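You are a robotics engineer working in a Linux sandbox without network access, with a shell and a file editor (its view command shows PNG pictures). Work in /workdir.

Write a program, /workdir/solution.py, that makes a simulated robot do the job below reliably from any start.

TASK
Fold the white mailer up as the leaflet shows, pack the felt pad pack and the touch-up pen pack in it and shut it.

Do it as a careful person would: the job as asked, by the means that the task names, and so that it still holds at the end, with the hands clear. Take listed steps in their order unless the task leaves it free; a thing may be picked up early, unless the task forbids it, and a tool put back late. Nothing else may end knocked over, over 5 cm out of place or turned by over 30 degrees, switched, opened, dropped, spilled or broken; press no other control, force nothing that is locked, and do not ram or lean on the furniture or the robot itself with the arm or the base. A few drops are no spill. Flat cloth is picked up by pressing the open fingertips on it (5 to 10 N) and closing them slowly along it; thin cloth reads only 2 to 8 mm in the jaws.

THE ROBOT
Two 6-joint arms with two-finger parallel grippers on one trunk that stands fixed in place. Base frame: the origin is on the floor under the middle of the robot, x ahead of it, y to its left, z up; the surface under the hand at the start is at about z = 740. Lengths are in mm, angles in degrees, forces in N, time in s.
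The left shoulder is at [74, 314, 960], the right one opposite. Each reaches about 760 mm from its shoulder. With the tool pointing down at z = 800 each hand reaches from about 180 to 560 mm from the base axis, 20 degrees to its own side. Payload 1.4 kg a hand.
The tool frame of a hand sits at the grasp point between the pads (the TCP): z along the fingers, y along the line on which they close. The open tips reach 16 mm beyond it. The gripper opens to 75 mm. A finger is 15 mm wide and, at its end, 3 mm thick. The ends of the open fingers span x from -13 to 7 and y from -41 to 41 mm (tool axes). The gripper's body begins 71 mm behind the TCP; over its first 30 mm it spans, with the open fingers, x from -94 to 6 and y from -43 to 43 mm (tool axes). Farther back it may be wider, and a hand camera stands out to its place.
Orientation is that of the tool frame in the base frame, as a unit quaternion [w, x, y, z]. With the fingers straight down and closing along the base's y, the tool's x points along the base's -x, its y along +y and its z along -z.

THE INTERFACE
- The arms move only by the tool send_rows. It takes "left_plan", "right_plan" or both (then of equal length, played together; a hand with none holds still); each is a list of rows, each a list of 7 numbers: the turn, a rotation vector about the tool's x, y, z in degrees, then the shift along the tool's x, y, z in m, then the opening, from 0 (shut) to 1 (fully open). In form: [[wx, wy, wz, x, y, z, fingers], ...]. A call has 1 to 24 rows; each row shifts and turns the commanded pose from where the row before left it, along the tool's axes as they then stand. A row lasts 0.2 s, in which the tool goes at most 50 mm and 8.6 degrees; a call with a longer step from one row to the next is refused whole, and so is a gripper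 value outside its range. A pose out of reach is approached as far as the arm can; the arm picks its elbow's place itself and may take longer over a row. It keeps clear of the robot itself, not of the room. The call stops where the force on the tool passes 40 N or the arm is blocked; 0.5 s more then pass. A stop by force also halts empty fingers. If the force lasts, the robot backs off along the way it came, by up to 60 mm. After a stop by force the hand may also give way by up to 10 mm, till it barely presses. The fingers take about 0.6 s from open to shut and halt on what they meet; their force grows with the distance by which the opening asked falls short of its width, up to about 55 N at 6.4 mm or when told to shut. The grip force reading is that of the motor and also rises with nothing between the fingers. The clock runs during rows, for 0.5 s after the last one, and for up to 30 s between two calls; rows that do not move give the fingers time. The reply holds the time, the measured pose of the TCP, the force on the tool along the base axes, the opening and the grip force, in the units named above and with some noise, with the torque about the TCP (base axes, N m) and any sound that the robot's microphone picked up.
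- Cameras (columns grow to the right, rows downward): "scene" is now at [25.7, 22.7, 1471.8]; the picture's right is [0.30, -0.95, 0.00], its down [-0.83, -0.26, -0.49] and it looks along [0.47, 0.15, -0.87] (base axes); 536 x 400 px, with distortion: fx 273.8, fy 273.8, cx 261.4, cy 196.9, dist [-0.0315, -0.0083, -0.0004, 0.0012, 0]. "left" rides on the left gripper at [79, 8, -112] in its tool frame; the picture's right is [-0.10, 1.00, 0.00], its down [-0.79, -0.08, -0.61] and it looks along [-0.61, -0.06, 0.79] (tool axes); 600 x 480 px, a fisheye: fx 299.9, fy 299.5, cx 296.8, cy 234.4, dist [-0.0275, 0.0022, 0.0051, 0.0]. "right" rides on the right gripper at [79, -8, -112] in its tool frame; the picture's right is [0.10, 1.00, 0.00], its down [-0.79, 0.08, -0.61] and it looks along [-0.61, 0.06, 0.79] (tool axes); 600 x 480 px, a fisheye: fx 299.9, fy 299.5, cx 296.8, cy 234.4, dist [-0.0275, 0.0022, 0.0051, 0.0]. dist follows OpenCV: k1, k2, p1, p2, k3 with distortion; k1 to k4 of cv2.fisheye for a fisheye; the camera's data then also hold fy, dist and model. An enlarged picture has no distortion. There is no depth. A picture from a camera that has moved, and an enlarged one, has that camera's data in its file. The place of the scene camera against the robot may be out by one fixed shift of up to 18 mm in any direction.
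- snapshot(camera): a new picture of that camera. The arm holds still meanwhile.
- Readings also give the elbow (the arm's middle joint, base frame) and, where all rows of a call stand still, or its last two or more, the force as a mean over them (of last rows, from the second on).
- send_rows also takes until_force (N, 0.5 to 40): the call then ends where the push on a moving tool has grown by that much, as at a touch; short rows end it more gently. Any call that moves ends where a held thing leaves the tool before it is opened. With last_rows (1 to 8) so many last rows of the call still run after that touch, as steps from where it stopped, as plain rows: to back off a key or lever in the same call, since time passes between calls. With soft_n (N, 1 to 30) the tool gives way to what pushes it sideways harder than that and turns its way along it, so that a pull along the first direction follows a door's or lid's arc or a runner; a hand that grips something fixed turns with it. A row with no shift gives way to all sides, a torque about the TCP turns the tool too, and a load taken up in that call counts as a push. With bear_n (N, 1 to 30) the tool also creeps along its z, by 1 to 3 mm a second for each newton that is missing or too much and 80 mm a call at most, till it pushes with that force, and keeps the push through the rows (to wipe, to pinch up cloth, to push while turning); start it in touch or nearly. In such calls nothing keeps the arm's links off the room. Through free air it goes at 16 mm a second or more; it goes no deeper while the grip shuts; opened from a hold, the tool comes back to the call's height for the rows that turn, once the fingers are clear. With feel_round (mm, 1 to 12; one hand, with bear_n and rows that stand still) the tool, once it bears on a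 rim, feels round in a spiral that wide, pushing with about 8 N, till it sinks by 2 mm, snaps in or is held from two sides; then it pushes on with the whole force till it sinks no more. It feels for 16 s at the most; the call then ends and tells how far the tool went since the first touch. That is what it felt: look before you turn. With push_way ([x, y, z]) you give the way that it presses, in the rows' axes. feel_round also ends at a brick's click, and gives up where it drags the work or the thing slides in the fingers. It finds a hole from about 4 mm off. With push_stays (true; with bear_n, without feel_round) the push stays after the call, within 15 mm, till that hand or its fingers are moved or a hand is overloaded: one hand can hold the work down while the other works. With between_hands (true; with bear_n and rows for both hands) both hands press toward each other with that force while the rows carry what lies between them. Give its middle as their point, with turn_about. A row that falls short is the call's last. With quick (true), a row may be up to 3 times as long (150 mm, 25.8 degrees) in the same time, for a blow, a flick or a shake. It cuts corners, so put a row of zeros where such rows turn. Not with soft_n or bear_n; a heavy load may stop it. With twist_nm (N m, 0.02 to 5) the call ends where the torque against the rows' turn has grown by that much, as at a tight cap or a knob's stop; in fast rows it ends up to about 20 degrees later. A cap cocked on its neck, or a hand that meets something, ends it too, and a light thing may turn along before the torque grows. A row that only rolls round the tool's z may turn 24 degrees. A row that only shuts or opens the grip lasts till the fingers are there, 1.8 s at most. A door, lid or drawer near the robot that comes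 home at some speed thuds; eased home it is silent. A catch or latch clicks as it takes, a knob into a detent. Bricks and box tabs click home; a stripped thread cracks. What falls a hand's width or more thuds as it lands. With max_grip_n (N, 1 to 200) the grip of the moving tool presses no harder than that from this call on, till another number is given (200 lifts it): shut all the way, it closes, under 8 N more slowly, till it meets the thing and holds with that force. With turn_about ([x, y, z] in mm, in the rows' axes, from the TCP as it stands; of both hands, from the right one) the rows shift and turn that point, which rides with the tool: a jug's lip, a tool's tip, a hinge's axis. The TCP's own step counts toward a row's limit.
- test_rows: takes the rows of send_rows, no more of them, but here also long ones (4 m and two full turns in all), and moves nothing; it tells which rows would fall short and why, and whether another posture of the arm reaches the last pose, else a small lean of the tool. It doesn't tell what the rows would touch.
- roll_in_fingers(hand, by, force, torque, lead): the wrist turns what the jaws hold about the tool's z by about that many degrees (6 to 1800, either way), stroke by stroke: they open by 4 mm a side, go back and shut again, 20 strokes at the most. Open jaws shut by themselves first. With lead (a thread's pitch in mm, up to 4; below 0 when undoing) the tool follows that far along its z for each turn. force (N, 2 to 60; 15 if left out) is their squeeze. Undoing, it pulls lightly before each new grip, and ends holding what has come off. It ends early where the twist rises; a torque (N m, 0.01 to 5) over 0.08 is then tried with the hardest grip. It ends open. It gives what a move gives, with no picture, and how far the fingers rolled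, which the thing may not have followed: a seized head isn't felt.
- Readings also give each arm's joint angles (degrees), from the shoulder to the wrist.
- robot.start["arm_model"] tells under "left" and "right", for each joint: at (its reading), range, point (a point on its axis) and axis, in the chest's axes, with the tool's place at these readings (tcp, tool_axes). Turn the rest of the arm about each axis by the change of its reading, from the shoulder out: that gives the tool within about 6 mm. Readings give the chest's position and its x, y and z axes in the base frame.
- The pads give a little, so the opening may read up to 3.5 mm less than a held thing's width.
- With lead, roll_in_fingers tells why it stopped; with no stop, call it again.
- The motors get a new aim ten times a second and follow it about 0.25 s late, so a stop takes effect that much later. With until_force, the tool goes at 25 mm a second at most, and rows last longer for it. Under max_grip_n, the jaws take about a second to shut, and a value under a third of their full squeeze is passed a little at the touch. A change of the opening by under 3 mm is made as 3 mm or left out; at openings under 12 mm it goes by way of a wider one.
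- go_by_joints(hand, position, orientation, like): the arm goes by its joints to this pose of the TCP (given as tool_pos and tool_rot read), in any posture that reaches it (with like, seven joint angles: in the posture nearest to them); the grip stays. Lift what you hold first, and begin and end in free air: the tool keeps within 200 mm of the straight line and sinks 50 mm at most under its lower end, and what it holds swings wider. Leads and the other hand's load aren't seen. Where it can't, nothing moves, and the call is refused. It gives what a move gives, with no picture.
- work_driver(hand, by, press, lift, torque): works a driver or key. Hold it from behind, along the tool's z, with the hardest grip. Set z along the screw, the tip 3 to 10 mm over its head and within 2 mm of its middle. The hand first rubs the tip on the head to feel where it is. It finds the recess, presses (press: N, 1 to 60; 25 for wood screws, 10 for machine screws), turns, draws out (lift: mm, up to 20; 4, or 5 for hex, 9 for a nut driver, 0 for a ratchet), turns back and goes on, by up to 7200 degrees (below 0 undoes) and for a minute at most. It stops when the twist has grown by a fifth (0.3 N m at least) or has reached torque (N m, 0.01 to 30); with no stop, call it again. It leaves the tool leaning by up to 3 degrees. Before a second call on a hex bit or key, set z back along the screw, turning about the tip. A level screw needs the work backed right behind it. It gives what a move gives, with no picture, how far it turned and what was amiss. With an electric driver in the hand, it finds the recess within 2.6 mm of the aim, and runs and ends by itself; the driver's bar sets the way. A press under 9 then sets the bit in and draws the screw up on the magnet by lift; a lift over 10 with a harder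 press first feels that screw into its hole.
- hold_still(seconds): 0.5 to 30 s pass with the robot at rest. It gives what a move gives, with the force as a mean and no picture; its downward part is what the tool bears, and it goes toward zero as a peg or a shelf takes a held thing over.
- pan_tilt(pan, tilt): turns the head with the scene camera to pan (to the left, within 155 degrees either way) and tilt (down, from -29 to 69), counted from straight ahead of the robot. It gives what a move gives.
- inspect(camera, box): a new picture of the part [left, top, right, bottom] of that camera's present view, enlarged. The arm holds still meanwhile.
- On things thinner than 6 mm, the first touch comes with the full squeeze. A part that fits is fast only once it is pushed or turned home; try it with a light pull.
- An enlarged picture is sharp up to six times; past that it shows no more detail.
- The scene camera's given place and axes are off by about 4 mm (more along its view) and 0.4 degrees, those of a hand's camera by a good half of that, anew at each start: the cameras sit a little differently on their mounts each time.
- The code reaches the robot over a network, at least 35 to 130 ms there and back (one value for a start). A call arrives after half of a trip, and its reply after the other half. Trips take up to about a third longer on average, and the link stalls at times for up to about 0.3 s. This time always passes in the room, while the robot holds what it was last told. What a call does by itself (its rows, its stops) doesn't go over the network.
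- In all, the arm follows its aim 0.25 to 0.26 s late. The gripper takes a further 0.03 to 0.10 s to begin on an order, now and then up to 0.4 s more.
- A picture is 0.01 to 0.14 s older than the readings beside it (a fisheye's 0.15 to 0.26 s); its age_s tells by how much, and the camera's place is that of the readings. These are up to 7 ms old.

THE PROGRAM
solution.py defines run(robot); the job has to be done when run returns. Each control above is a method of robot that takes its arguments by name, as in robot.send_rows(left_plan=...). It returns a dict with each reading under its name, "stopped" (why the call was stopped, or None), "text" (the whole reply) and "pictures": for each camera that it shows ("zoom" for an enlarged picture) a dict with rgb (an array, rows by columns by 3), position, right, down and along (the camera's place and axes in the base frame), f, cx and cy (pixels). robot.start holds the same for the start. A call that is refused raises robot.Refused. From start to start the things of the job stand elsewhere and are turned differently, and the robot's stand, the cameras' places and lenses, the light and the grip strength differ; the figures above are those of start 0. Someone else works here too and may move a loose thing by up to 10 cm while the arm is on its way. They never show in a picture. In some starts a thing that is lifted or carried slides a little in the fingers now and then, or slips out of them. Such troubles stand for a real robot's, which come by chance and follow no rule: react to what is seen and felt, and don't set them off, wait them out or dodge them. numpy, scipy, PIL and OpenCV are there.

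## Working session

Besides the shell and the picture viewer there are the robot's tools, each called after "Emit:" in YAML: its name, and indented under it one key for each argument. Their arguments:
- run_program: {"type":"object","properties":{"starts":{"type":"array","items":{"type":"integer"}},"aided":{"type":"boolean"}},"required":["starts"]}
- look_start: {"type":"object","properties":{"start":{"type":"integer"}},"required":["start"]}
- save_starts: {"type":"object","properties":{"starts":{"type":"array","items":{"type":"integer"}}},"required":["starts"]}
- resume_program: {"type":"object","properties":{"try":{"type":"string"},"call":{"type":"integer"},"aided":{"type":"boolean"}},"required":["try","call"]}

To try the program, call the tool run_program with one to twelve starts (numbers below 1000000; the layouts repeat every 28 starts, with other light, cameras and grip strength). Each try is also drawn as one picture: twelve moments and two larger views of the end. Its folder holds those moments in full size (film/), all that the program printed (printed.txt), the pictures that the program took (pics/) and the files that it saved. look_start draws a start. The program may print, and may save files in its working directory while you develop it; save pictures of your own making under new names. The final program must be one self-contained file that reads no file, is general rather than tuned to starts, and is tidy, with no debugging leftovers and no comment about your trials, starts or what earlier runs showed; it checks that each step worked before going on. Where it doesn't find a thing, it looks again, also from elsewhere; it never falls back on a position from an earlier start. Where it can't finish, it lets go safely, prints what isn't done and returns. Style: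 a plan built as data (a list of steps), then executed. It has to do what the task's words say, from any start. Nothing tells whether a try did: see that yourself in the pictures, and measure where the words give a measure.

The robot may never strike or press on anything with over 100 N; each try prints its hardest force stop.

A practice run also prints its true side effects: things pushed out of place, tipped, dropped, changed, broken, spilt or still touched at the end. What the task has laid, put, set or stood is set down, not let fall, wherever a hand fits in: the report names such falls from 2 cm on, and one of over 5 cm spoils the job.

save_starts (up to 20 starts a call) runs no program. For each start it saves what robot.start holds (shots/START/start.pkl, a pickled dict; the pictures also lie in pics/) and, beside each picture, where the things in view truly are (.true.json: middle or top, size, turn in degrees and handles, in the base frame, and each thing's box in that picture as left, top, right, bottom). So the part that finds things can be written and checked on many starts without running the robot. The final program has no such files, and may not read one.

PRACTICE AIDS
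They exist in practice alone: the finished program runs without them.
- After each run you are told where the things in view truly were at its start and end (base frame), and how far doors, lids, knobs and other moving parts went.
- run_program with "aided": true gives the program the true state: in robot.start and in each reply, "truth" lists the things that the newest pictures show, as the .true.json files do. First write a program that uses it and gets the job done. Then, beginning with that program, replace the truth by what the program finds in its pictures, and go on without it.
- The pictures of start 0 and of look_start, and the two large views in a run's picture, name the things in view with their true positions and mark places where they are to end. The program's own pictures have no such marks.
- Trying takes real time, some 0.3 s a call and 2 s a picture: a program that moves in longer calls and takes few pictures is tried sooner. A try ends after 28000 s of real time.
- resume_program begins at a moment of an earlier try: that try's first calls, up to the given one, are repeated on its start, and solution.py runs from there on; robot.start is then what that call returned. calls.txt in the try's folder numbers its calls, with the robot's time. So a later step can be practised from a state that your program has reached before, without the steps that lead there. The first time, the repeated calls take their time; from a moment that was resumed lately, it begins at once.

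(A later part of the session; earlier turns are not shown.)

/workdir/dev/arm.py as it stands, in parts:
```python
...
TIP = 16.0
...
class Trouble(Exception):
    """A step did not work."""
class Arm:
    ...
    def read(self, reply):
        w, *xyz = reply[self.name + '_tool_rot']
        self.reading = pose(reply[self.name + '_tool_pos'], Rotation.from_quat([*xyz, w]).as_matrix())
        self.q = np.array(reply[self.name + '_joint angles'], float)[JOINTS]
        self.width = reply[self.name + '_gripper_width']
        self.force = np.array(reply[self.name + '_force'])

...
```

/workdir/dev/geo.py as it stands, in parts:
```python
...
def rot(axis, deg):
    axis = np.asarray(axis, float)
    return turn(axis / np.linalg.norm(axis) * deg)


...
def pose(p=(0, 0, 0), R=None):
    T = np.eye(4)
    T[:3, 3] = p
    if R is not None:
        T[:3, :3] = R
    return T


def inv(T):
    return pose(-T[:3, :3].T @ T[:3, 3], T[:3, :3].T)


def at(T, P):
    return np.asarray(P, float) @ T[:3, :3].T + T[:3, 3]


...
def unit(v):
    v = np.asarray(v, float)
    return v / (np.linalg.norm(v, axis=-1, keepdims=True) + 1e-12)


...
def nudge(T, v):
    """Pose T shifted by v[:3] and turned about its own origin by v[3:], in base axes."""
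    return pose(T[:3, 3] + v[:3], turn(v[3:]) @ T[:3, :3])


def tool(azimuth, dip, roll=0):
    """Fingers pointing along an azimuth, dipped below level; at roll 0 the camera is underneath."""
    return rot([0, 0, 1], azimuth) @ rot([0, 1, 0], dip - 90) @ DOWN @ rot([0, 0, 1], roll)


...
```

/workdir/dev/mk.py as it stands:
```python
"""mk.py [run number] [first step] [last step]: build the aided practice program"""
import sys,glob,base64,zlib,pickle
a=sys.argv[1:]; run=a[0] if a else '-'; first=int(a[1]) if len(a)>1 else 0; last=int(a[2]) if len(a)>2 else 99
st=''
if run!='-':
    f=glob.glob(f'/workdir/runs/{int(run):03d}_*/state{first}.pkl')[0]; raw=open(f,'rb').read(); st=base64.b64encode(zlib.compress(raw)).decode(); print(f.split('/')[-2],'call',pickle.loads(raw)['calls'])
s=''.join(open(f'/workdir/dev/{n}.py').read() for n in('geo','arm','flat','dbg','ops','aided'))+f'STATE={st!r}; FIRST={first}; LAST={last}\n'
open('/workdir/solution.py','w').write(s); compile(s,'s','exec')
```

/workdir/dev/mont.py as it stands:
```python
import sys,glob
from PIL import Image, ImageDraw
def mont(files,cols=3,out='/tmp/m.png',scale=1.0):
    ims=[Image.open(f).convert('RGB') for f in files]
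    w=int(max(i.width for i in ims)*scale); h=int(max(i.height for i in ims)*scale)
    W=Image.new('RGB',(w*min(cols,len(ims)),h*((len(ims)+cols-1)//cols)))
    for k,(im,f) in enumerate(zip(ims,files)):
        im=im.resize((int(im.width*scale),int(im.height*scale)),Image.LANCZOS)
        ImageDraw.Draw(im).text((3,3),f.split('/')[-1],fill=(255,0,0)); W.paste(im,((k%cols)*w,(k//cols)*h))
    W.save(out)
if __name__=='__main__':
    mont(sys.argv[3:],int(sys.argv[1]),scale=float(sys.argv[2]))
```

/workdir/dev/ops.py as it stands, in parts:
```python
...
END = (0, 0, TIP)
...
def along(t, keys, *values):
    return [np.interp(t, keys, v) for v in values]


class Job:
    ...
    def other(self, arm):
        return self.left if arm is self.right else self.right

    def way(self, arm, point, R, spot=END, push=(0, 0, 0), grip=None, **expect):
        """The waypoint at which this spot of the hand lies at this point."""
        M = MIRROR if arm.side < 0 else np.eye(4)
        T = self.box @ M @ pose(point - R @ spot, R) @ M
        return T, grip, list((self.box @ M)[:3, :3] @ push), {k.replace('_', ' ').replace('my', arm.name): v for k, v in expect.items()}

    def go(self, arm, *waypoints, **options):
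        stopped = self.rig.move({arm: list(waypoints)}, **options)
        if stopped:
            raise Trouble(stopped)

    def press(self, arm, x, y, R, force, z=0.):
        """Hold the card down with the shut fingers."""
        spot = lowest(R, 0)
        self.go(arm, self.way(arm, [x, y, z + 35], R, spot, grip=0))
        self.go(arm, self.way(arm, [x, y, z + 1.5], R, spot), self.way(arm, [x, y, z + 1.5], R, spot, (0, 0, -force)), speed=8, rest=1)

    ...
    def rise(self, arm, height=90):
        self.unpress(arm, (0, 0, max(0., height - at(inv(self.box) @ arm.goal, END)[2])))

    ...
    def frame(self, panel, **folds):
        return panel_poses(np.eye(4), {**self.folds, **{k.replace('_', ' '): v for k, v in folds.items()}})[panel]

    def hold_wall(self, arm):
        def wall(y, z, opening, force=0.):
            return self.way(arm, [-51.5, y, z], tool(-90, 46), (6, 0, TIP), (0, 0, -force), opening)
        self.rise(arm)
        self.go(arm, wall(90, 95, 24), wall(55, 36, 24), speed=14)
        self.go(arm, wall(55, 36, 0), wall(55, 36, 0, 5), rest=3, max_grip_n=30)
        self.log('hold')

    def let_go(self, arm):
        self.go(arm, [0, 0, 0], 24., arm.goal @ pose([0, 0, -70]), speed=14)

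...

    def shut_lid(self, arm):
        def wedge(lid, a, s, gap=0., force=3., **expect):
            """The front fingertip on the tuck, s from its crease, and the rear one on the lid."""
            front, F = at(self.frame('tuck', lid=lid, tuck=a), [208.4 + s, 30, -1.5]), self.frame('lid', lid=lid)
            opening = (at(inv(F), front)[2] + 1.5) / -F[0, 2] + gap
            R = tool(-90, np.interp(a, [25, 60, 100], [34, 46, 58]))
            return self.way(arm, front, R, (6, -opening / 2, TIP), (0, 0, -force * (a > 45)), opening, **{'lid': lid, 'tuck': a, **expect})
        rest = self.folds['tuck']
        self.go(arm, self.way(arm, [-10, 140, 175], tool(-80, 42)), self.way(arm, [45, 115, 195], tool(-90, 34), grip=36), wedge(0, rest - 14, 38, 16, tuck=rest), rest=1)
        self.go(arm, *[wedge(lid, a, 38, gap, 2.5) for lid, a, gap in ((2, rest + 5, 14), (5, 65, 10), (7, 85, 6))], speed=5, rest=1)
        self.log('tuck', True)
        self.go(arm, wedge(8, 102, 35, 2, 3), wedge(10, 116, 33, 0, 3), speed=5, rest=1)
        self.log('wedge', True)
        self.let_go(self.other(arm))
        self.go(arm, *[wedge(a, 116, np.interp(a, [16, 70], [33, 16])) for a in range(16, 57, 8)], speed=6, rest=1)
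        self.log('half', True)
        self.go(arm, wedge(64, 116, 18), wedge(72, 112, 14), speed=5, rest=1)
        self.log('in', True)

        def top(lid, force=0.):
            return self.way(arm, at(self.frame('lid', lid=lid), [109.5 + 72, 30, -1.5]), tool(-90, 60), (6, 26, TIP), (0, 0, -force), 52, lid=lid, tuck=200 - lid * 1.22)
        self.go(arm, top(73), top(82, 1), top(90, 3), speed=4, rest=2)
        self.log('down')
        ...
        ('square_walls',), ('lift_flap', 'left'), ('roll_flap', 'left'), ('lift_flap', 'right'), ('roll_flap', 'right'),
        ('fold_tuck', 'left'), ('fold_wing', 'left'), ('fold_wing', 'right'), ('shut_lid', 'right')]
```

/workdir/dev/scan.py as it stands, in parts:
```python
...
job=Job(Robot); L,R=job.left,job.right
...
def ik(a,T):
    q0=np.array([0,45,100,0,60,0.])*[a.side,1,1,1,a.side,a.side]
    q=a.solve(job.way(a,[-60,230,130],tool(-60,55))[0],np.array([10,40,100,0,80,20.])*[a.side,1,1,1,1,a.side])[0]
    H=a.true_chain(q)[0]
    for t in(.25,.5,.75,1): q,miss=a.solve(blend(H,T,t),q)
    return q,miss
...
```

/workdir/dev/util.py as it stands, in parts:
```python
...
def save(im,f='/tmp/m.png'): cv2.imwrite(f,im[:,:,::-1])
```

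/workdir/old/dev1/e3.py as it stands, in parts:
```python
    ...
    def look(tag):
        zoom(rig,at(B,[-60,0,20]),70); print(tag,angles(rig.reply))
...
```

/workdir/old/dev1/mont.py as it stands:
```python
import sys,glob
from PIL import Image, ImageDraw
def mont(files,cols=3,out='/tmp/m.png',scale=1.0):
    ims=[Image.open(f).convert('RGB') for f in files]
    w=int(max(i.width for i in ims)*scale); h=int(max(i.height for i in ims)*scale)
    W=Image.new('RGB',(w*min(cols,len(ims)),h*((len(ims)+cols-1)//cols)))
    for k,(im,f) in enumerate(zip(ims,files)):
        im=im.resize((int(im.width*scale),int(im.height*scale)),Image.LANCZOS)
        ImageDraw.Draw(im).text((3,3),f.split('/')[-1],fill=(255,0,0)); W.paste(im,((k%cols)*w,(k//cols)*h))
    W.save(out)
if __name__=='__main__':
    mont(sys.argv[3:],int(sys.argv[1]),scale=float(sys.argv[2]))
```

View /tmp/m.png

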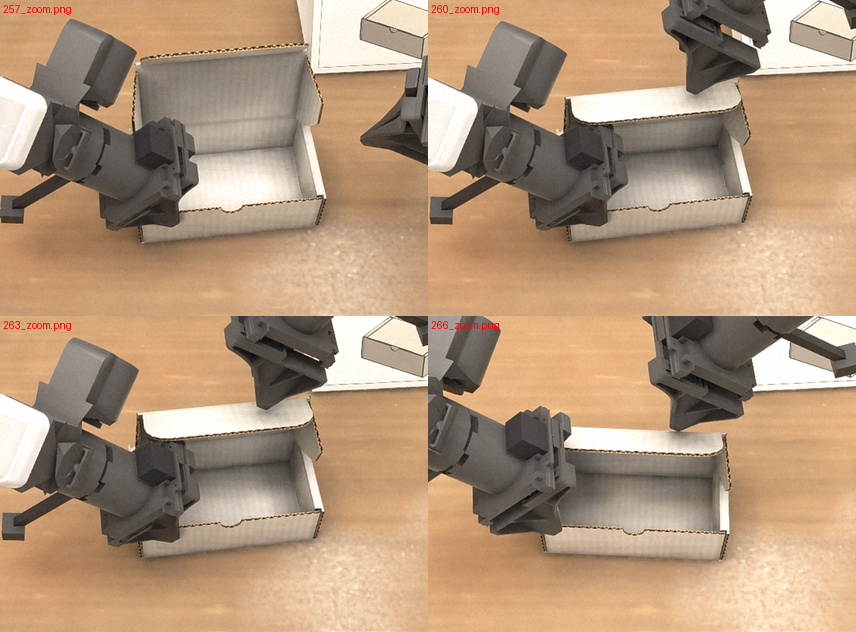

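```bash
cd /workdir; python3 - <<'E'
from PIL import Image
ims=[Image.open(f'runs/049_start6/pics/{k}_zoom.png').crop((230,20,430,220)).resize((500,500),Image.LANCZOS) for k in (260,263)]
W=Image.new('RGB',(1000,500)); W.paste(ims[0],(0,0)); W.paste(ims[1],(500,0)); W.save('/tmp/m.png')
E
ls runs/049_start6/film
```

```text
00_393s.png
01_393s.png
02_418s.png
03_418s.png
04_418s.png
05_441s.png
06_441s.png
07_464s.png
08_464s.png
09_464s.png
10_469s.png
11_469s.png
```

View /tmp/m.png

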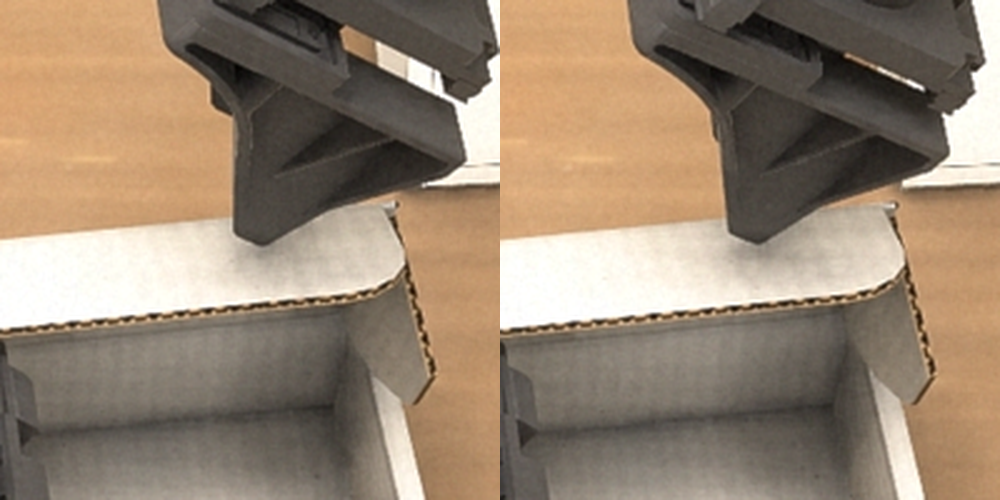

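View /workdir/runs/049_start6/film.png

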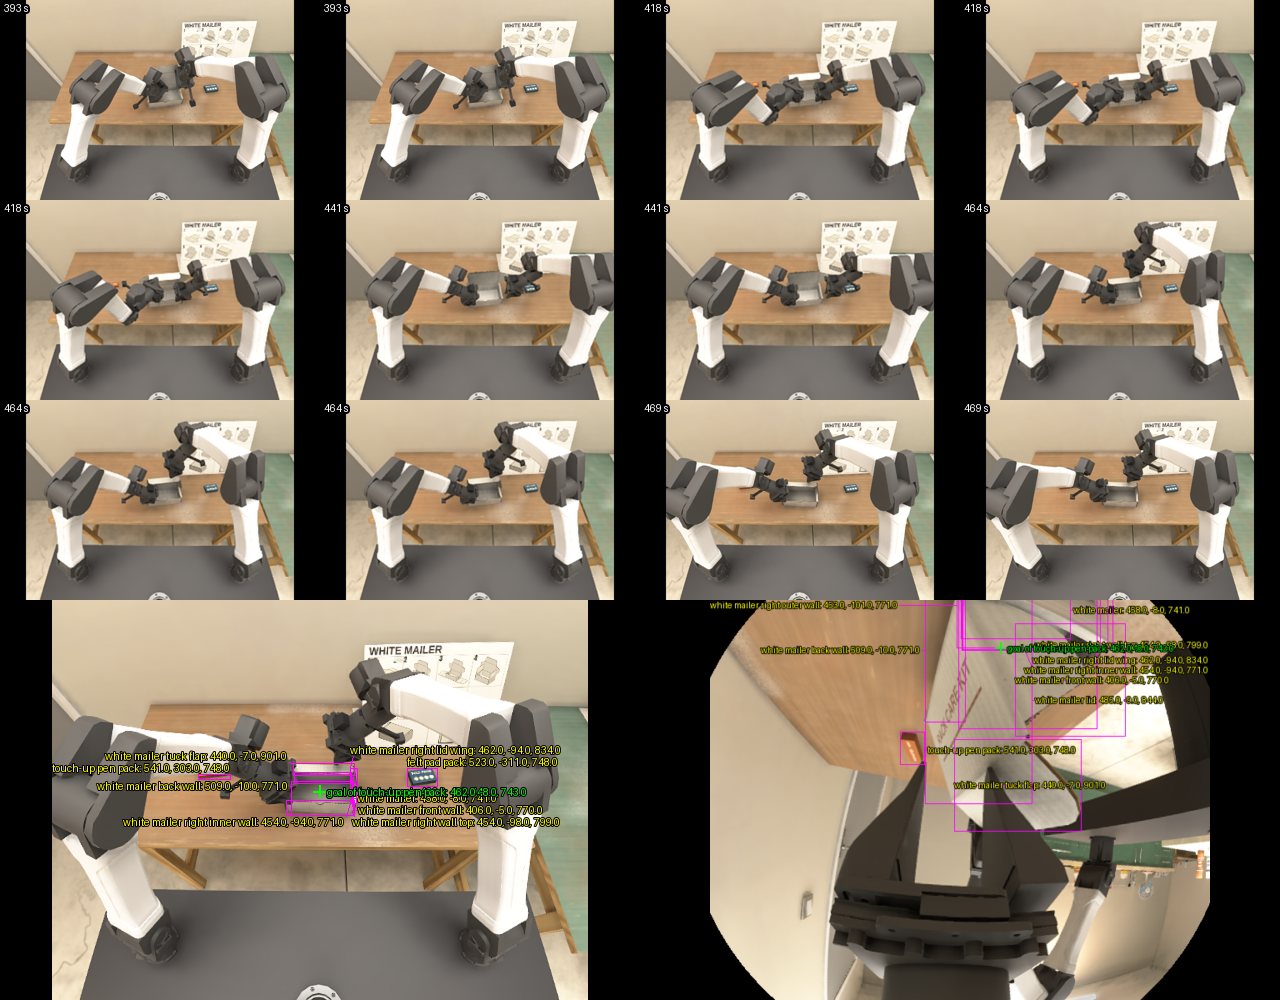

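```bash
cd /workdir/dev; cp ops.py ../old/ops_run49.py; python3 - <<'E'
s=open('ops.py').read()
a=s.index("    def let_go(self, arm):"); b=s.index("    def shut_lid(self, arm):")
s=s[:a]+'''    def hold_lid(self, arm):
        def lid(y, u, opening, force=0.):
            F = self.frame('lid')
            return self.way(arm, at(F, [109.5 + u, y, 0]), F[:3, :3] @ rot(Y, 90) @ tool(-90, 24), (6, 0, TIP), (0, 0, -force), opening)
        self.rise(arm)
        self.go(arm, self.way(arm, [-10, 185, 130], tool(-85, 35)), lid(160, 62, 44), lid(64, 22, 44), speed=16)
        self.go(arm, lid(64, 22, 0), lid(64, 22, 0, 4), rest=3, max_grip_n=45)
        self.log('hold')

    def let_go(self, arm, back=70):
        self.go(arm, [0, 0, 0], 24., arm.goal @ pose([0, 0, -back]), speed=14)

    def fold_tuck(self, arm):
        self.rise(arm)
        self.go(arm, self.way(arm, [-20, 170, 150], tool(-80, 45)))
        self.hold_lid(self.other(arm))

        def tuck(a, s=36, force=0., y=25, tuck=None):
            F = self.frame('tuck', tuck=a)
            R = tool(*along(a, [-20, 40, 90, 160], [-88, -88, -84, -68], [32, 36, 48, 50]))
            return self.way(arm, at(F, [208.4 + s, y, -6]), R, END, F[:3, 2] * force, 0, tuck=max(a - 6, 0) if tuck is None else tuck)
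        self.go(arm, self.way(arm, [30, 160, 190], tool(-85, 34), grip=0), tuck(-22, y=115), tuck(-22))
        self.go(arm, *[tuck(a, force=2) for a in range(0, 81, 20)], speed=7, rest=1)
        self.log('tuck', True)
        self.go(arm, *[tuck(a, force=2) for a in range(100, 161, 20)], speed=7, rest=2)
        self.log('tuck', True)
        self.go(arm, *[tuck(a, tuck=max(a - 6, 80)) for a in range(140, 59, -20)], tuck(50, 60, tuck=80), speed=10)
        self.look()

    def fold_wing(self, arm):
        if arm is self.right:
            self.let_go(arm, 100)
            self.hold_wall(self.left)

        def wing(a, d=36, force=0., wing=None):
            F = self.frame('left wing', left_wing=a)
            R = tool(*along(a, [0, 170], [-76, -45], [28, 24], [0, 40]))
            return self.way(arm, at(F, [109.5 + 41, 81 + d, -7]), R, END, F[:3, 2] * force, 0, my_wing=max(a - 8, 0) if wing is None else wing)
        self.go(arm, self.way(arm, [15, 175, 145], tool(-76, 38), grip=0), wing(-18, 75), wing(-18))
        self.go(arm, *[wing(a, force=1.5) for a in range(10, 171, 20)], speed=8, rest=1)
        self.log('wing')
        self.go(arm, wing(180, force=4, wing=170), speed=4, rest=3)
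        self.log('wing', True)
        self.go(arm, *[wing(a, wing=max(a - 8, 90)) for a in range(150, 69, -20)], wing(60, 80, wing=90), speed=10)
        self.look()

'''+s[b:]
a=s.index("    def shut_lid(self, arm):"); b=s.index("        self.go(arm, *[wedge(a, 116, np")
s=s[:a]+'''    def shut_lid(self, arm):
        def wedge(lid, a, s, gap=0., force=3., lift=0., **expect):
            """The front fingertip on the tuck, s from its crease, and the rear one on the lid."""
            front, F = at(self.frame('tuck', lid=lid, tuck=a), [208.4 + s, 30, -1.5]), self.frame('lid', lid=lid)
            opening = (at(inv(F), front)[2] + 1.5) / -F[0, 2] + gap
            R = tool(-90, np.interp(a, [60, 100], [48, 58]))
            return self.way(arm, front + [0, 0, lift], R, (6, -opening / 2, TIP), (0, 0, -force), opening, **{'lid': lid, 'tuck': a, **expect})
        rest = self.folds['tuck']
        self.go(arm, self.way(arm, [-10, 140, 175], tool(-80, 42)), self.way(arm, [25, 110, 190], tool(-90, 42), grip=52), wedge(0, rest, 40, 12, 0, 12), rest=1)
        self.go(arm, wedge(3, 92, 40, 10, 1.5), wedge(5, 104, 38, 5, 2), speed=5, rest=1)
        self.log('tuck', True)
        self.go(arm, wedge(8, 116, 34, 0, 3), speed=5, rest=1)
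        self.log('wedge', True)
        self.let_go(self.other(arm))
'''+s[b:]
open('ops.py','w').write(s)
E
python3 dry.py 10 13 457 -28 7
```

```text
10 fold_tuck ['left'] row 1211
   line 262 rows 1212-1224: Lcarriage-/front:4@1212 Lm5/Rm5:6@1224 
TROUBLE the right arm does not reach [ 525. -198.  875.] (joints [  -3.   64.   40.   87.   28. -109.]) [264, 254, 36]
rows 1235
```

```bash
cd /workdir/dev; cat > t.py <<'E'
from scan import *
print(L.range, R.range)
for a in (L,R):
  for c in [(425,60,0),(445,60,0),(445,0,0),(457,-28,7),(445,60,7),(445,60,-7)]:
    job.box=pose([*c[:2],741.4],rot(Z,c[2])); o=[]
    for dip in (10,20,30,40,50):
        r=[]
        for y,z in((64,80),(150,110)):
            q,miss=ik(a,job.way(a,np.array([51.5,y,z]),tool(-90,dip))[0]); m=np.minimum(q-a.range[:,0],a.range[:,1]-q)
            r.append(f'J{m.argmin()+1}:{m.min():.0f}' if miss<1 else 'X')
        o.append(f'{dip}:'+'/'.join(r))
    print(a.name,c,*o)
E
python3 t.py
```

```text
[[-148.  173.]
 [ -88.  118.]
 [   2.  175.]
 [ -88.   88.]
 [   2.  178.]
 [-118.  118.]] [[-148.  173.]
 [ -88.  118.]
 [   2.  175.]
 [ -88.   88.]
 [   2.  178.]
 [-118.  118.]]
left (425, 60, 0) 10:J5:8/X 20:J5:18/J6:3 30:J5:28/J6:16 40:J5:39/J6:23 50:J6:44/J6:29
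left (445, 60, 0) 10:J5:8/X 20:J5:18/J6:4 30:J5:28/J6:16 40:J5:39/J6:24 50:J6:43/J4:28
left (445, 0, 0) 10:J5:11/J5:8 20:J5:20/J5:18 30:J5:30/J5:28 40:J5:41/J6:36 50:J4:48/J4:35
left (457, -28, 7) 10:J5:19/J5:10 20:J5:26/J5:20 30:J5:35/J5:30 40:J5:45/J5:40 50:J5:54/J4:47
left (445, 60, 7) 10:J5:10/X 20:J5:20/J5:18 30:J5:30/J6:28 40:J5:40/J6:33 50:J5:51/J6:37
left (445, 60, -7) 10:X/X 20:J6:18/X 30:J6:26/J4:2 40:J6:31/J4:11 50:J4:33/J4:16
right (425, 60, 0) 10:J5:17/J5:9 20:J5:25/J5:19 30:J5:34/J5:30 40:J5:44/J5:40 50:J5:53/J4:44
right (445, 60, 0) 10:J5:17/J5:9 20:J5:25/J5:19 30:J5:34/J5:29 40:J5:43/J5:40 50:J4:50/J4:41
right (445, 0, 0) 10:J5:11/J5:8 20:J5:20/J5:18 30:J5:30/J5:28 40:J5:41/J6:36 50:J4:48/J4:35
right (457, -28, 7) 10:J5:8/X 20:J5:18/X 30:J5:28/J4:7 40:J4:35/J4:14 50:J4:33/J4:17
right (445, 60, 7) 10:J5:11/J5:8 20:J5:21/J5:18 30:J5:30/J5:28 40:J5:41/J4:31 50:J4:39/J4:28
right (445, 60, -7) 10:J5:23/J5:14 20:J5:30/J5:22 30:J5:38/J5:32 40:J5:47/J5:42 50:J5:56/J5:52
```

```bash
cd /workdir/dev; python3 - <<'E'
s=open('ops.py').read()
s=s.replace("""        def lid(y, u, opening, force=0.):
            F = self.frame('lid')
            return self.way(arm, at(F, [109.5 + u, y, 0]), F[:3, :3] @ rot(Y, 90) @ tool(-90, 24), (6, 0, TIP), (0, 0, -force), opening)
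        self.rise(arm)
        self.go(arm, self.way(arm, [-10, 185, 130], tool(-85, 35)), lid(160, 62, 44), lid(64, 22, 44), speed=16)
""","""        def lid(y, u, opening, force=0., az=-90, dip=26):
            F = self.frame('lid')
            return self.way(arm, at(F, [109.5 + u, y, 0]), F[:3, :3] @ rot(Y, 90) @ tool(az, dip), (6, 0, TIP), (0, 0, -force), opening)
        self.rise(arm)
        self.go(arm, self.way(arm, [-10, 175, 125], tool(-80, 38)), lid(150, 56, 50, az=-83, dip=32), lid(110, 40, 50, az=-86, dip=29), lid(64, 22, 44), speed=16)
""")
s=s.replace("self.go(arm, [0, 0, 0], 24., arm.goal @ pose([0, 0, -back]), speed=14)","self.go(arm, [0, 0, 0], opening, speed=14)\n        T = arm.goal @ pose([0, 0, -back])\n        self.go(arm, nudge(T, [0, 0, 0, 0, 0, -6 * arm.side * -1]) if back > 80 else T, speed=14)")
s=s.replace("def let_go(self, arm, back=70):","def let_go(self, arm, back=70, opening=24.):").replace("self.let_go(arm, 100)","self.let_go(arm, 85, 44.)")
open('ops.py','w').write(s)
E
python3 dry.py 10 13 457 -28 7;  python3 dry.py 10 13 435 60 0 | grep -i -E 'trouble|margin|rows [0-9]+$'
```

```text
10 fold_tuck ['left'] row 1211
   line 264 rows 1212-1224: Lcarriage-/front:4@1212 Lm5/Rm5:6@1224 
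   line 266 rows 1236-1261: Rm5/leaflet:-5@1261 Rbody/right wing:3@1261 
   line 266 rows 1262-1267: Rm5/leaflet:-5@1262 Rfinger-/right wing:-2@1263 Rfinger-/lid:-2@1263 Rfinger+/tuck:4@1263 
   line 272 rows 1268-1280: Rm5/leaflet:-5@1268 Rfinger-/right wing:-2@1268 Rfinger-/lid:-2@1268 Lfinger-/tuck:1@1280 Rfinger+/tuck:4@1268 
   line 273 rows 1281-1292: Ltip-/tuck:-6@1283 Rm5/leaflet:-5@1281 Rfinger-/right wing:-2@1281 Rfinger-/lid:-2@1281 Rfinger+/tuck:4@1281 
   line 275 rows 1293-1302: Rm5/leaflet:-5@1293 Rfinger-/right wing:-2@1293 Rfinger-/lid:-2@1293 Rfinger-/tuck:3@1300 
   line 277 rows 1303-1315: Rm5/leaflet:-5@1303 Rfinger-/right wing:-2@1303 Rfinger-/lid:-2@1303 Rfinger-/tuck:3@1303 
11 fold_wing ['left'] row 1315
   line 289 rows 1316-1331: Rm5/leaflet:-5@1316 Rfinger-/right wing:-2@1316 Rfinger-/lid:-2@1316 Lfinger-/left wing:0@1331 Rfinger+/tuck:4@1316 
   line 290 rows 1332-1351: Ltip-/left wing:-6@1332 Rm5/leaflet:-5@1332 Rfinger-/right wing:-2@1332 Rfinger-/lid:-2@1332 Rfinger+/tuck:4@1332 
   line 292 rows 1352-1356: Rm5/leaflet:-5@1352 Rfinger-/right wing:-2@1352 Rfinger-/lid:-2@1352 Lfinger+/tuck:-1@1353 Rfinger+/tuck:4@1352 
   line 294 rows 1357-1371: Rm5/leaflet:-5@1357 Rfinger-/right wing:-2@1357 Rfinger-/lid:-2@1357 Lfinger+/tuck:3@1357 Rfinger+/tuck:4@1357 
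12 fold_wing ['right'] row 1371
   line 282 rows 1372-1374: Rm5/leaflet:-5@1372 Rfinger-/right wing:-2@1372 Rfinger-/lid:-2@1372 Rfinger+/tuck:4@1372 
   line 282 rows 1375-1381: Rm5/leaflet:-5@1375 
   line 283 rows 1384-1393: Lfinger+/left inner:4@1393 Lfinger+/left top:6@1393 
   line 283 rows 1394-1398: Ltip-/front:-6@1394 Lfinger+/left inner:4@1394 Lfinger+/left top:6@1394 
   line 289 rows 1399-1409: Ltip-/front:-6@1399 Rfinger+/right wing:0@1409 Lfinger+/left inner:4@1399 Lfinger+/left top:6@1399 
   line 290 rows 1410-1429: Rtip+/right wing:-6@1410 Ltip-/front:-6@1410 Rfinger-/tuck:4@1428 Lfinger+/left inner:4@1410 Lfinger+/left top:6@1410 
   line 292 rows 1430-1434: Ltip-/front:-6@1430 Rfinger-/tuck:-1@1431 Lfinger+/left inner:4@1430 Lfinger+/left top:6@1430 
   line 294 rows 1435-1449: Ltip-/front:-6@1435 Rfinger-/tuck:3@1435 Lfinger+/left inner:4@1435 Lfinger+/left top:6@1435 
13 shut_lid ['right'] row 1449
   line 306 rows 1463-1471: Ltip-/front:-6@1463 Lfinger+/left inner:4@1463 Lfinger+/left top:6@1463 
   line 308 rows 1472-1474: Ltip-/front:-6@1472 Lfinger+/left inner:4@1472 Lfinger+/left top:6@1472 
   line 310 rows 1475-1476: Ltip-/front:-6@1475 Lfinger+/left inner:4@1476 Lfinger+/left top:6@1475 
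   line 311 rows 1482-1494: Rfinger+/tuck:6@1492 
rows 1533
rows 1534
```

```bash
cd /workdir/dev; python3 - <<'E'
s=open('ops.py').read()
s=s.replace("""        if arm is self.right:
            self.let_go(arm, 85, 44.)
            self.hold_wall(self.left)
""","""        if arm is self.left:
            self.let_go(arm, 85, 44.)
            self.hold_wall(self.right)
""")
s=s.replace("109.5 + 41, 81 + d","109.5 + 37, 81 + d")
s=s.replace("('fold_tuck', 'left'), ('fold_wing', 'left'), ('fold_wing', 'right'), ('shut_lid', 'right')]","('fold_tuck', 'right'), ('fold_wing', 'right'), ('fold_wing', 'left'), ('shut_lid', 'left')]")
open('ops.py','w').write(s)
E
python3 dry.py 10 13 457 -28 7 l:2| grep -v -E ': [LR]tip./front:-6@[0-9]+ $' | cut -c1-170;  python3 dry.py 10 13 435 60 0 | grep -i -E 'trouble|margin|rows [0-9]+$|leaflet'; python3 mk.py 47 10 14
```

```text
10 fold_tuck ['right'] row 1211
   line 266 rows 1264-1269: Lfinger+/left wing:-2@1265 Lfinger+/lid:-2@1265 
TROUBLE the right arm does not reach [ 555. -145.  936.] (joints [  4.  67.  15.  87.  32. -91.]) [272, 36]
rows 1269
rows 1537
047_start6 call 182
```

```bash
cd /workdir/dev; python3 - <<'E'
s=open('ops.py').read()
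s=s.replace("[-88, -88, -84, -68], [32, 36, 48, 50]","[-78, -80, -80, -68], [34, 38, 48, 50]")
s=s.replace("self.go(arm, self.way(arm, [30, 160, 190], tool(-85, 34), grip=0), tuck(-22, y=115), tuck(-22))","self.go(arm, self.way(arm, [20, 150, 195], tool(-76, 34), grip=0), tuck(-26, y=95), tuck(-26))")
open('ops.py','w').write(s)
E
python3 dry.py 10 13 457 -28 7 l:2| grep -v -E ': [LR]tip./front:-6@[0-9]+ $' | cut -c1-170; python3 mk.py 47 10 14
```

```text
10 fold_tuck ['right'] row 1211
   line 266 rows 1264-1269: Lfinger+/left wing:-2@1265 Lfinger+/lid:-2@1265 
   line 272 rows 1270-1282: Rfinger+/tuck:-3@1282 Lfinger+/left wing:-2@1270 Lfinger+/lid:-2@1270 
   line 273 rows 1283-1294: Rtip+/tuck:-7@1284 Lfinger+/left wing:-2@1283 Lfinger+/lid:-2@1283 
   line 275 rows 1295-1304: Lfinger+/left wing:-2@1295 Lfinger+/lid:-2@1295 
   line 277 rows 1305-1317: Lfinger+/left wing:-2@1305 Lfinger+/lid:-2@1305 
11 fold_wing ['right'] row 1317
   line 289 rows 1318-1333: Lfinger+/left wing:-2@1318 Lfinger+/lid:-2@1318 Rfinger+/right wing:-0@1333 
   line 290 rows 1334-1353: Rtip+/right wing:-6@1334 Lfinger+/left wing:-2@1334 Lfinger+/lid:-2@1334 
   line 292 rows 1354-1358: Lfinger+/left wing:-2@1354 Lfinger+/lid:-2@1354 Rcarriage-/tuck:1@1355 
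   line 294 rows 1359-1373: Lfinger+/left wing:-2@1359 Lfinger+/lid:-2@1359 
12 fold_wing ['left'] row 1373
   line 282 rows 1374-1376: Lfinger+/left wing:-2@1374 Lfinger+/lid:-2@1374 
   line 289 rows 1401-1411: Rtip+/front:-6@1401 Lfinger-/left wing:-0@1411 
   line 290 rows 1412-1431: Ltip-/left wing:-6@1412 Rtip+/front:-6@1412 
   line 292 rows 1432-1436: Rtip+/front:-6@1432 Lcarriage+/tuck:1@1433 
13 shut_lid ['left'] row 1451
rows 1536
047_start6 call 182
```

Emit:
resume_program:
  try: "047_start6"
  call: 182
  aided: true

```text
start 6: the program ran to its end; ended at 480 s after 50 calls; force stops 1, the hardest at 41 N; side effects: ck box lid is still touched; ck box flap is still touched; picture: runs/050_start6/film.png
truly, at the start (base frame, mm): white mailer middle [450.0, -18.0, 741.0], turned -83.0 degrees; felt pad pack middle [523.0, -311.0, 748.0], turned -80.0 degrees; white mailer inside top [454.0, -18.0, 743.0], turned -83.0 degrees; touch-up pen pack middle [541.0, 303.0, 748.0], turned -81.0 degrees; white mailer right front ear middle [385.0, -139.0, 741.0], turned to -0.0 degrees (shut 90.0, open 0.0); white mailer front wall middle [370.0, -28.0, 741.0], turned to 0.0 degrees (shut 90.0, open 0.0); white mailer right outer wall middle [464.0, -140.0, 741.0], turned to -0.0 degrees (shut 90.0, open 0.0); white mailer right wall top middle [468.0, -172.0, 741.0], turned to -0.0 degrees (shut 90.0, open 0.0); white mailer right inner wall middle [472.0, -203.0, 741.0], turned to -0.0 degrees (shut 90.0, open 0.0); white mailer left front ear middle [359.0, 84.0, 741.0], turned to -0.0 degrees (shut 90.0, open 0.0); white mailer right back ear middle [542.0, -121.0, 741.0], turned to 0.0 degrees (shut 90.0, open 0.0); white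 mailer back wall middle [530.0, -9.0, 741.0], turned to -0.0 degrees (shut 90.0, open 0.0); white mailer left outer wall middle [436.0, 103.0, 741.0], turned to -0.0 degrees (shut 90.0, open 0.0); white mailer left wall top middle [432.0, 135.0, 741.0], turned to -0.0 degrees (shut 90.0, open 0.0); white mailer left back ear middle [516.0, 102.0, 741.0], turned to 0.0 degrees (shut 90.0, open 0.0); white mailer right lid wing middle [621.0, -102.0, 741.0], turned to 0.0 degrees (shut 90.0, open 0.0)
truly, at the end (base frame, mm): white mailer middle [480.0, -61.0, 744.0], turned -95.0 degrees; felt pad pack middle [523.0, -311.0, 748.0], turned -80.0 degrees; white mailer inside top [484.0, -62.0, 746.0], turned -95.0 degrees; touch-up pen pack middle [541.0, 303.0, 748.0], turned -81.0 degrees; white mailer left lid wing middle [502.0, 21.0, 836.0], turned to 85.9 degrees (shut 90.0, open 0.0); white mailer lid middle [515.0, -64.0, 845.0], turned to 28.3 degrees (shut 90.0, open 0.0); white mailer tuck flap middle [477.0, -61.0, 909.0], turned to 17.1 degrees (shut 90.0, open 0.0); white mailer right wall top middle [476.0, -152.0, 802.0], turned to 95.0 degrees (shut 90.0, open 0.0); white mailer left wall top middle [491.0, 28.0, 803.0], turned to 81.9 degrees (shut 90.0, open 0.0); white mailer right lid wing middle [497.0, -164.0, 841.0], turned to 28.3 degrees (shut 90.0, open 0.0); white mailer right inner wall middle [475.0, -148.0, 774.0], turned to 84.3 degrees (shut 90.0, open 0.0); white mailer right outer wall middle [474.0, -155.0, 774.0], turned to 89.5 degrees (shut 90.0, open 0.0); white mailer left inner wall middle [489.0, 25.0, 775.0], turned to 97.3 degrees (shut 90.0, open 0.0); white mailer left outer wall middle [489.0, 32.0, 774.0], turned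 to 89.6 degrees (shut 90.0, open 0.0); white mailer left front ear middle [461.0, 31.0, 773.0], turned to 89.5 degrees (shut 90.0, open 0.0); white mailer left back ear middle [518.0, 26.0, 771.0], turned to 89.4 degrees (shut 90.0, open 0.0)
truly, parts that move: white mailer right front ear turns from 90 (shut) to 0 (open) degrees: -0 at the start, -0 to 89.5 on the way, 89.5 at the end; white mailer front wall turns from 90 (shut) to 0 (open) degrees: 0 at the start, 0 to 90.8 on the way, 90.8 at the end; white mailer right outer wall turns from 90 (shut) to 0 (open) degrees: -0 at the start, -0 to 89.6 on the way, 89.5 at the end; white mailer right wall top turns from 90 (shut) to 0 (open) degrees: -0 at the start, -0 to 95.9 on the way, 95 at the end; white mailer right inner wall turns from 90 (shut) to 0 (open) degrees: -0 at the start, -0 to 98.8 on the way, 84.3 at the end; white mailer left front ear turns from 90 (shut) to 0 (open) degrees: -0 at the start, -0 to 89.5 on the way, 89.5 at the end; white mailer right back ear turns from 90 (shut) to 0 (open) degrees: 0 at the start, 0 to 0 on the way, 0 at the end; white mailer back wall turns from 90 (shut) to 0 (open) degrees: -0 at the start, -0 to 90.7 on the way, 90.7 at the end
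== 10 fold_tuck ['right'] call 182
  187 hold: back=89 front=89 lfe=89 li=97 lo=90 lt=82 lw=3 ro=90 rt=80 rw=5 @457,-28,742 y7 t0 | l[52.6 63.1 82.4]F[1. 0. 4.]w2
  190 tuck: back=90 lw=5 ri=99 tuck=29 @453,-27,742 y4 | r[ 37.  -24.6 177.5]F[ 3. -1.  6.]w0
  192 tuck: tuck=44 @453,-27,741 | r[ 60.5 -23.1 141.3]F[ 2. -1.  8.]w0
  look [444.6 -31.2] front=89 back=90 tuck=28 lfe=89 lbe=89 lw=4 lo=90 lt=82 li=97 rfe=89 rbe=89 rw=5 ro=90 rt=80 ri=99
== 11 fold_wing ['right'] call 196
  198 wing: lw=4 rfe=89 rw=38 @452,-30,743 y6 t1 | r[ 41.7 -47.8  99.1]F[-1. -0.  1.]w0
  200 wing: tuck=20 | r[ 54.2 -48.7 104.3]F[-0. -1. -1.]w0
  look [452.2 -29.9] front=89 back=90 tuck=28 lfe=89 lbe=89 lw=4 lo=90 lt=82 li=97 rfe=89 rbe=89 rw=38 ro=90 rt=80 ri=99
== 12 fold_wing ['left'] call 204
  209 hold: front=90 lw=5 rfe=90 @454,-30,741 t0 | r[-51.5 -51.2  40.1]F[-1.  1.  4.]w3
  211 wing: back=89 lw=153 lid=-3 @454,-31,741 y5 | l[39.  48.4 93.6]F[-2.  1.  1.]w0
  213 wing: back=88 lw=160 lid=-4 @455,-32,741 | l[49.4 49.4 97.9]F[-4.  1.  0.]w0
  look [455. -32.] front=90 back=89 tuck=28 lfe=89 lbe=89 lw=86 lo=90 lt=82 li=97 rfe=90 rbe=89 rw=38 ro=90 rt=80 ri=99
== 13 shut_lid ['left'] call 217
  220 tuck: back=90 lw=86 @455,-32,742 | l[ 30.7  26.5 146.3]F[-2.  2. -0.]w44
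  222 wedge: lid=3 | l[ 28.8  27.7 137.4]F[-2.  2. -0.]w34
  226 half: back=91 lid=11 tuck=29 @444,-34,746 y7 t5 | l[ 10.8  27.7 114.5]F[-2.  9. 26.]w37
  228 in: lid=31 rfe=89 ri=83 ro=89 rt=96 rw=36 tuck=40 @451,-40,763 y5 t25 | l[ 29.7  20.3 103.9]F[ 0. 10. 26.]w47
  229 down: lfe=90 lw=87 lid=37 ri=84 ro=90 rw=22 tuck=36 @449,-51,761 t22 | l[12.2 10.6 98. ]F[-3. 10. 33.]w51
  230 press: front=91 lid=40 rw=17 @450,-51,763 y4 t24 | l[13.4 10.8 95.8]F[-4. 10. 34.]w51
    231 {'stopped in row 3 (left hand)': 'the force on the tool passed its limit at 41 N (the readings are from after the ', 'stops so far': '1, the hardest at 41 N'}
stopped: stopped in row 3 (left hand): the force on the tool passed its limit at 41 N (the readings are from after the stop); the commanded pose is now the measured one
TROUBLE stopped in row 3 (left hand): the force on the tool passed its limit at 41 N (the readings are from after the stop); the commanded pose is now the measured one
  232 end: lw=86 lid=28 rfe=90 rt=95 rw=28 tuck=17 @480,-61,744 y-5 t3 | l[ 33.1   3.9 108.3]F[-2.  2.  7.]w51
```

```bash
cd /workdir; ls runs/050*/pics | grep png | tr '\n' ' '; python3 dev/mont.py 2 0.9 $(ls runs/050*/pics/*zoom.png | head -7 | sed -n '1p;2p;5p;6p')
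```

```text
224_zoom.png 233_zoom.png 235_zoom.png 237_zoom.png 238_zoom.png 239_zoom.png 243_zoom.png 245_zoom.png 246_zoom.png 247_zoom.png 257_zoom.png 259_zoom.png 260_zoom.png 261_zoom.png 265_zoom.png 267_zoom.png 271_zoom.png 273_zoom.png 277_zoom.png 
```

View /tmp/m.png

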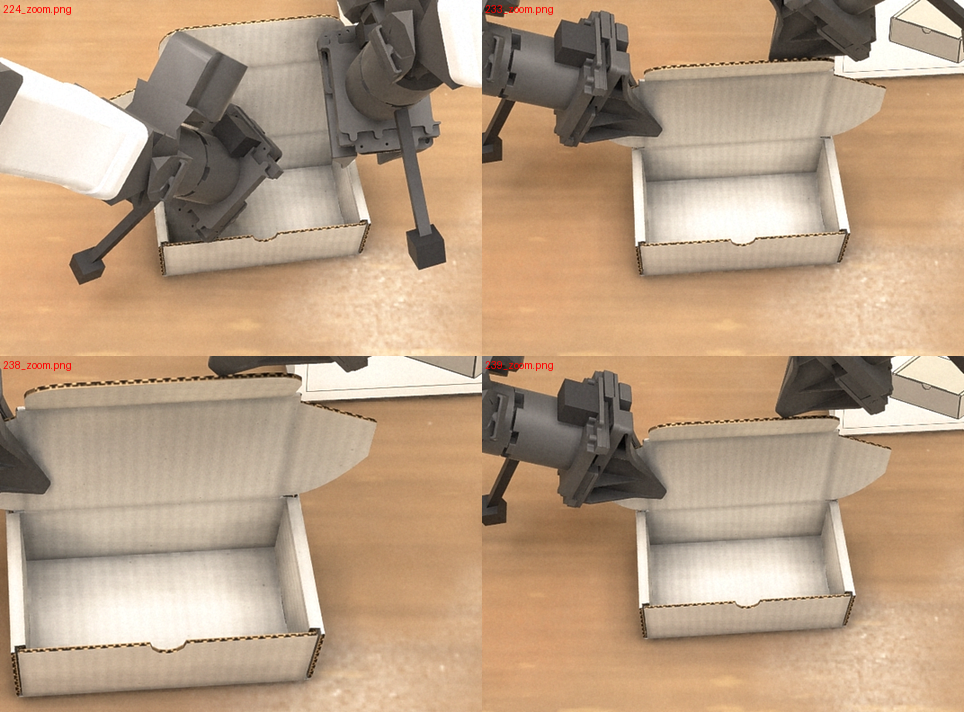

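```bash
cd /workdir/dev; python3 - <<'E'
s=open('ops.py').read()
s=s.replace('''    def press(self, arm, x, y, R, force, z=0.):''','''    def sweep(self, arm, way, angles, force, most):
        """Push a panel round through these angles, the harder the more the fingertip lags."""
        for a in angles:
            self.go(arm, way(a, force=force), speed=7, rest=1)
            lag = (at(arm.goal, END) - at(arm.now, END)) @ unit(arm.push)
            self.log(f'sweep {a} f={force:.1f} lag={lag:.1f}')
            force = np.clip(force + .4 * lag, 1, most)
        return force

    def press(self, arm, x, y, R, force, z=0.):''')
a=s.index("        self.go(arm, *[tuck(a, force=2) for a in range(0, 81, 20)]"); b=s.index("        self.go(arm, *[tuck(a, tuck=max(a - 6, 80))")
s=s[:a]+'''        self.go(arm, tuck(-8, force=1), speed=7)
        self.sweep(arm, tuck, (10, 25, 45, 65, 85, 105, 125, 145, 160, 160), 5, 12)
        self.log('tuck', True)
'''+s[b:]
s=s.replace("def tuck(a, s=36,","def tuck(a, s=39,")
a=s.index("        self.go(arm, *[wing(a, force=1.5) for a in range(10, 171, 20)]"); b=s.index("        self.go(arm, *[wing(a, wing=max(a - 8, 90))")
s=s[:a]+'''        self.sweep(arm, wing, (10, 40, 70, 100, 130, 160, 178, 178), 3, 7)
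        self.log('wing', True)
'''+s[b:]
s=s.replace("109.5 + 37, 81 + d","109.5 + 40, 81 + d")
s=s.replace("        rest = self.folds['tuck']\n","        rest = self.folds['tuck']\n        if rest < 68 or min(self.folds['left wing'], self.folds['right wing']) < 80:\n            raise Trouble('not folded')\n")
s=s.replace("tuck(50, 60, tuck=80), speed=10)\n        self.look()\n","tuck(50, 60, tuck=80), speed=10)\n        self.look()\n        if self.folds['tuck'] < 68:\n            raise Trouble('tuck')\n")
open('ops.py','w').write(s)
E
python3 mk.py 47 10 14
```

```text
047_start6 call 182
```

Emit:
resume_program:
  try: "047_start6"
  call: 182
  aided: true

```text
start 6: the program ran to its end; ended at 428 s after 23 calls; force stops 0; side effects: ck box lid is still touched; ck box flap is still touched; ck box left dust is still touched; picture: runs/051_start6/film.png
truly, at the start (base frame, mm): white mailer middle [450.0, -18.0, 741.0], turned -83.0 degrees; felt pad pack middle [523.0, -311.0, 748.0], turned -80.0 degrees; white mailer inside top [454.0, -18.0, 743.0], turned -83.0 degrees; touch-up pen pack middle [541.0, 303.0, 748.0], turned -81.0 degrees; white mailer right front ear middle [385.0, -139.0, 741.0], turned to -0.0 degrees (shut 90.0, open 0.0); white mailer front wall middle [370.0, -28.0, 741.0], turned to 0.0 degrees (shut 90.0, open 0.0); white mailer right outer wall middle [464.0, -140.0, 741.0], turned to -0.0 degrees (shut 90.0, open 0.0); white mailer right wall top middle [468.0, -172.0, 741.0], turned to -0.0 degrees (shut 90.0, open 0.0); white mailer right inner wall middle [472.0, -203.0, 741.0], turned to -0.0 degrees (shut 90.0, open 0.0); white mailer left front ear middle [359.0, 84.0, 741.0], turned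 to -0.0 degrees (shut 90.0, open 0.0); white mailer right back ear middle [542.0, -121.0, 741.0], turned to 0.0 degrees (shut 90.0, open 0.0); white mailer back wall middle [530.0, -9.0, 741.0], turned to -0.0 degrees (shut 90.0, open 0.0); white mailer left outer wall middle [436.0, 103.0, 741.0], turned to -0.0 degrees (shut 90.0, open 0.0); white mailer left wall top middle [432.0, 135.0, 741.0], turned to -0.0 degrees (shut 90.0, open 0.0); white mailer left back ear middle [516.0, 102.0, 741.0], turned to 0.0 degrees (shut 90.0, open 0.0); white mailer right lid wing middle [621.0, -102.0, 741.0], turned to 0.0 degrees (shut 90.0, open 0.0)
truly, at the end (base frame, mm): white mailer middle [444.0, -32.0, 743.0], turned -86.0 degrees; felt pad pack middle [523.0, -311.0, 748.0], turned -80.0 degrees; white mailer inside top [448.0, -31.0, 744.0], turned -86.0 degrees; touch-up pen pack middle [541.0, 303.0, 748.0], turned -81.0 degrees; white mailer left lid wing middle [489.0, 75.0, 850.0], turned to 4.5 degrees (shut 90.0, open 0.0); white mailer tuck flap middle [488.0, -29.0, 922.0], turned to 29.2 degrees (shut 90.0, open 0.0); white mailer left wall top middle [439.0, 58.0, 802.0], turned to 81.9 degrees (shut 90.0, open 0.0); white mailer left back ear middle [467.0, 60.0, 769.0], turned to 89.5 degrees (shut 90.0, open 0.0); white mailer left inner wall middle [438.0, 55.0, 774.0], turned to 97.3 degrees (shut 90.0, open 0.0); white mailer left outer wall middle [438.0, 62.0, 772.0], turned to 89.6 degrees (shut 90.0, open 0.0); white mailer lid middle [498.0, -28.0, 849.0], turned to -1.0 degrees (shut 90.0, open 0.0); white mailer back wall middle [495.0, -28.0, 771.0], turned to 90.6 degrees (shut 90.0, open 0.0); white mailer left front ear middle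 [409.0, 56.0, 772.0], turned to 89.4 degrees (shut 90.0, open 0.0); white mailer right lid wing middle [503.0, -131.0, 850.0], turned to 4.8 degrees (shut 90.0, open 0.0); white mailer front wall middle [393.0, -35.0, 773.0], turned to 89.4 degrees (shut 90.0, open 0.0); white mailer right wall top middle [451.0, -122.0, 802.0], turned to 80.4 degrees (shut 90.0, open 0.0)
truly, parts that move: white mailer right front ear turns from 90 (shut) to 0 (open) degrees: -0 at the start, -0 to 89.4 on the way, 89.4 at the end; white mailer front wall turns from 90 (shut) to 0 (open) degrees: 0 at the start, 0 to 89.4 on the way, 89.4 at the end; white mailer right outer wall turns from 90 (shut) to 0 (open) degrees: -0 at the start, -0 to 89.6 on the way, 89.6 at the end; white mailer right wall top turns from 90 (shut) to 0 (open) degrees: -0 at the start, -0 to 80.4 on the way, 80.4 at the end; white mailer right inner wall turns from 90 (shut) to 0 (open) degrees: -0 at the start, -0 to 98.8 on the way, 98.8 at the end; white mailer left front ear turns from 90 (shut) to 0 (open) degrees: -0 at the start, -0 to 89.4 on the way, 89.4 at the end; white mailer right back ear turns from 90 (shut) to 0 (open) degrees: 0 at the start, 0 to 0 on the way, 0 at the end; white mailer back wall turns from 90 (shut) to 0 (open) degrees: -0 at the start, -0 to 90.6 on the way, 90.6 at the end
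== 10 fold_tuck ['right'] call 182
  187 hold: back=89 front=89 lfe=89 li=97 lo=90 lt=82 lw=3 ro=90 rt=80 rw=5 @458,-28,742 y7 t0 | l[53.4 62.7 82.7]F[1. 1. 3.]w2
  190 sweep 10 f=5.0 lag=-4.6: back=90 lw=5 ri=99 tuck=12 @455,-27,742 y5 | 
  191 sweep 25 f=3.2 lag=1.6: @454,-28,742 y4 | 
  192 sweep 45 f=3.8 lag=2.4: tuck=24 @453,-28,742 | 
  193 sweep 65 f=4.8 lag=7.1: tuck=28 | 
  194 sweep 85 f=7.6 lag=6.2: tuck=30 @453,-28,741 | r[ 36.7 -25.9 171.3]F[3. 1. 7.]w0
  195 sweep 105 f=10.1 lag=-1.8: tuck=36 | r[ 43.6 -28.3 158.4]F[ 3. -0.  9.]w0
  196 sweep 125 f=9.4 lag=-10.3: tuck=41 @453,-28,742 | r[ 51.5 -29.7 149.4]F[ 4. -1.  9.]w0
  197 sweep 145 f=5.3 lag=-17.0: tuck=45 | r[ 58.1 -28.6 142.4]F[ 1. -3.  7.]w0
  198 sweep 160 f=1.0 lag=-18.3: @453,-28,741 | r[ 61.3 -26.3 138.9]F[ 1. -4.  8.]w0
  199 sweep 160 f=1.0 lag=-18.5:  | r[ 61.4 -26.3 138.8]F[ 2. -5.  7.]w0
  200 tuck:  | r[ 61.4 -26.3 138.8]F[ 2. -5.  7.]w0
  look [443.6 -31.7] front=89 back=91 tuck=29 lfe=89 lbe=89 lw=4 lo=90 lt=82 li=97 rfe=89 rbe=89 rw=5 ro=90 rt=80 ri=99
TROUBLE tuck
  205 end: back=91 lw=4 tuck=29 @444,-32,743 t2 |
```

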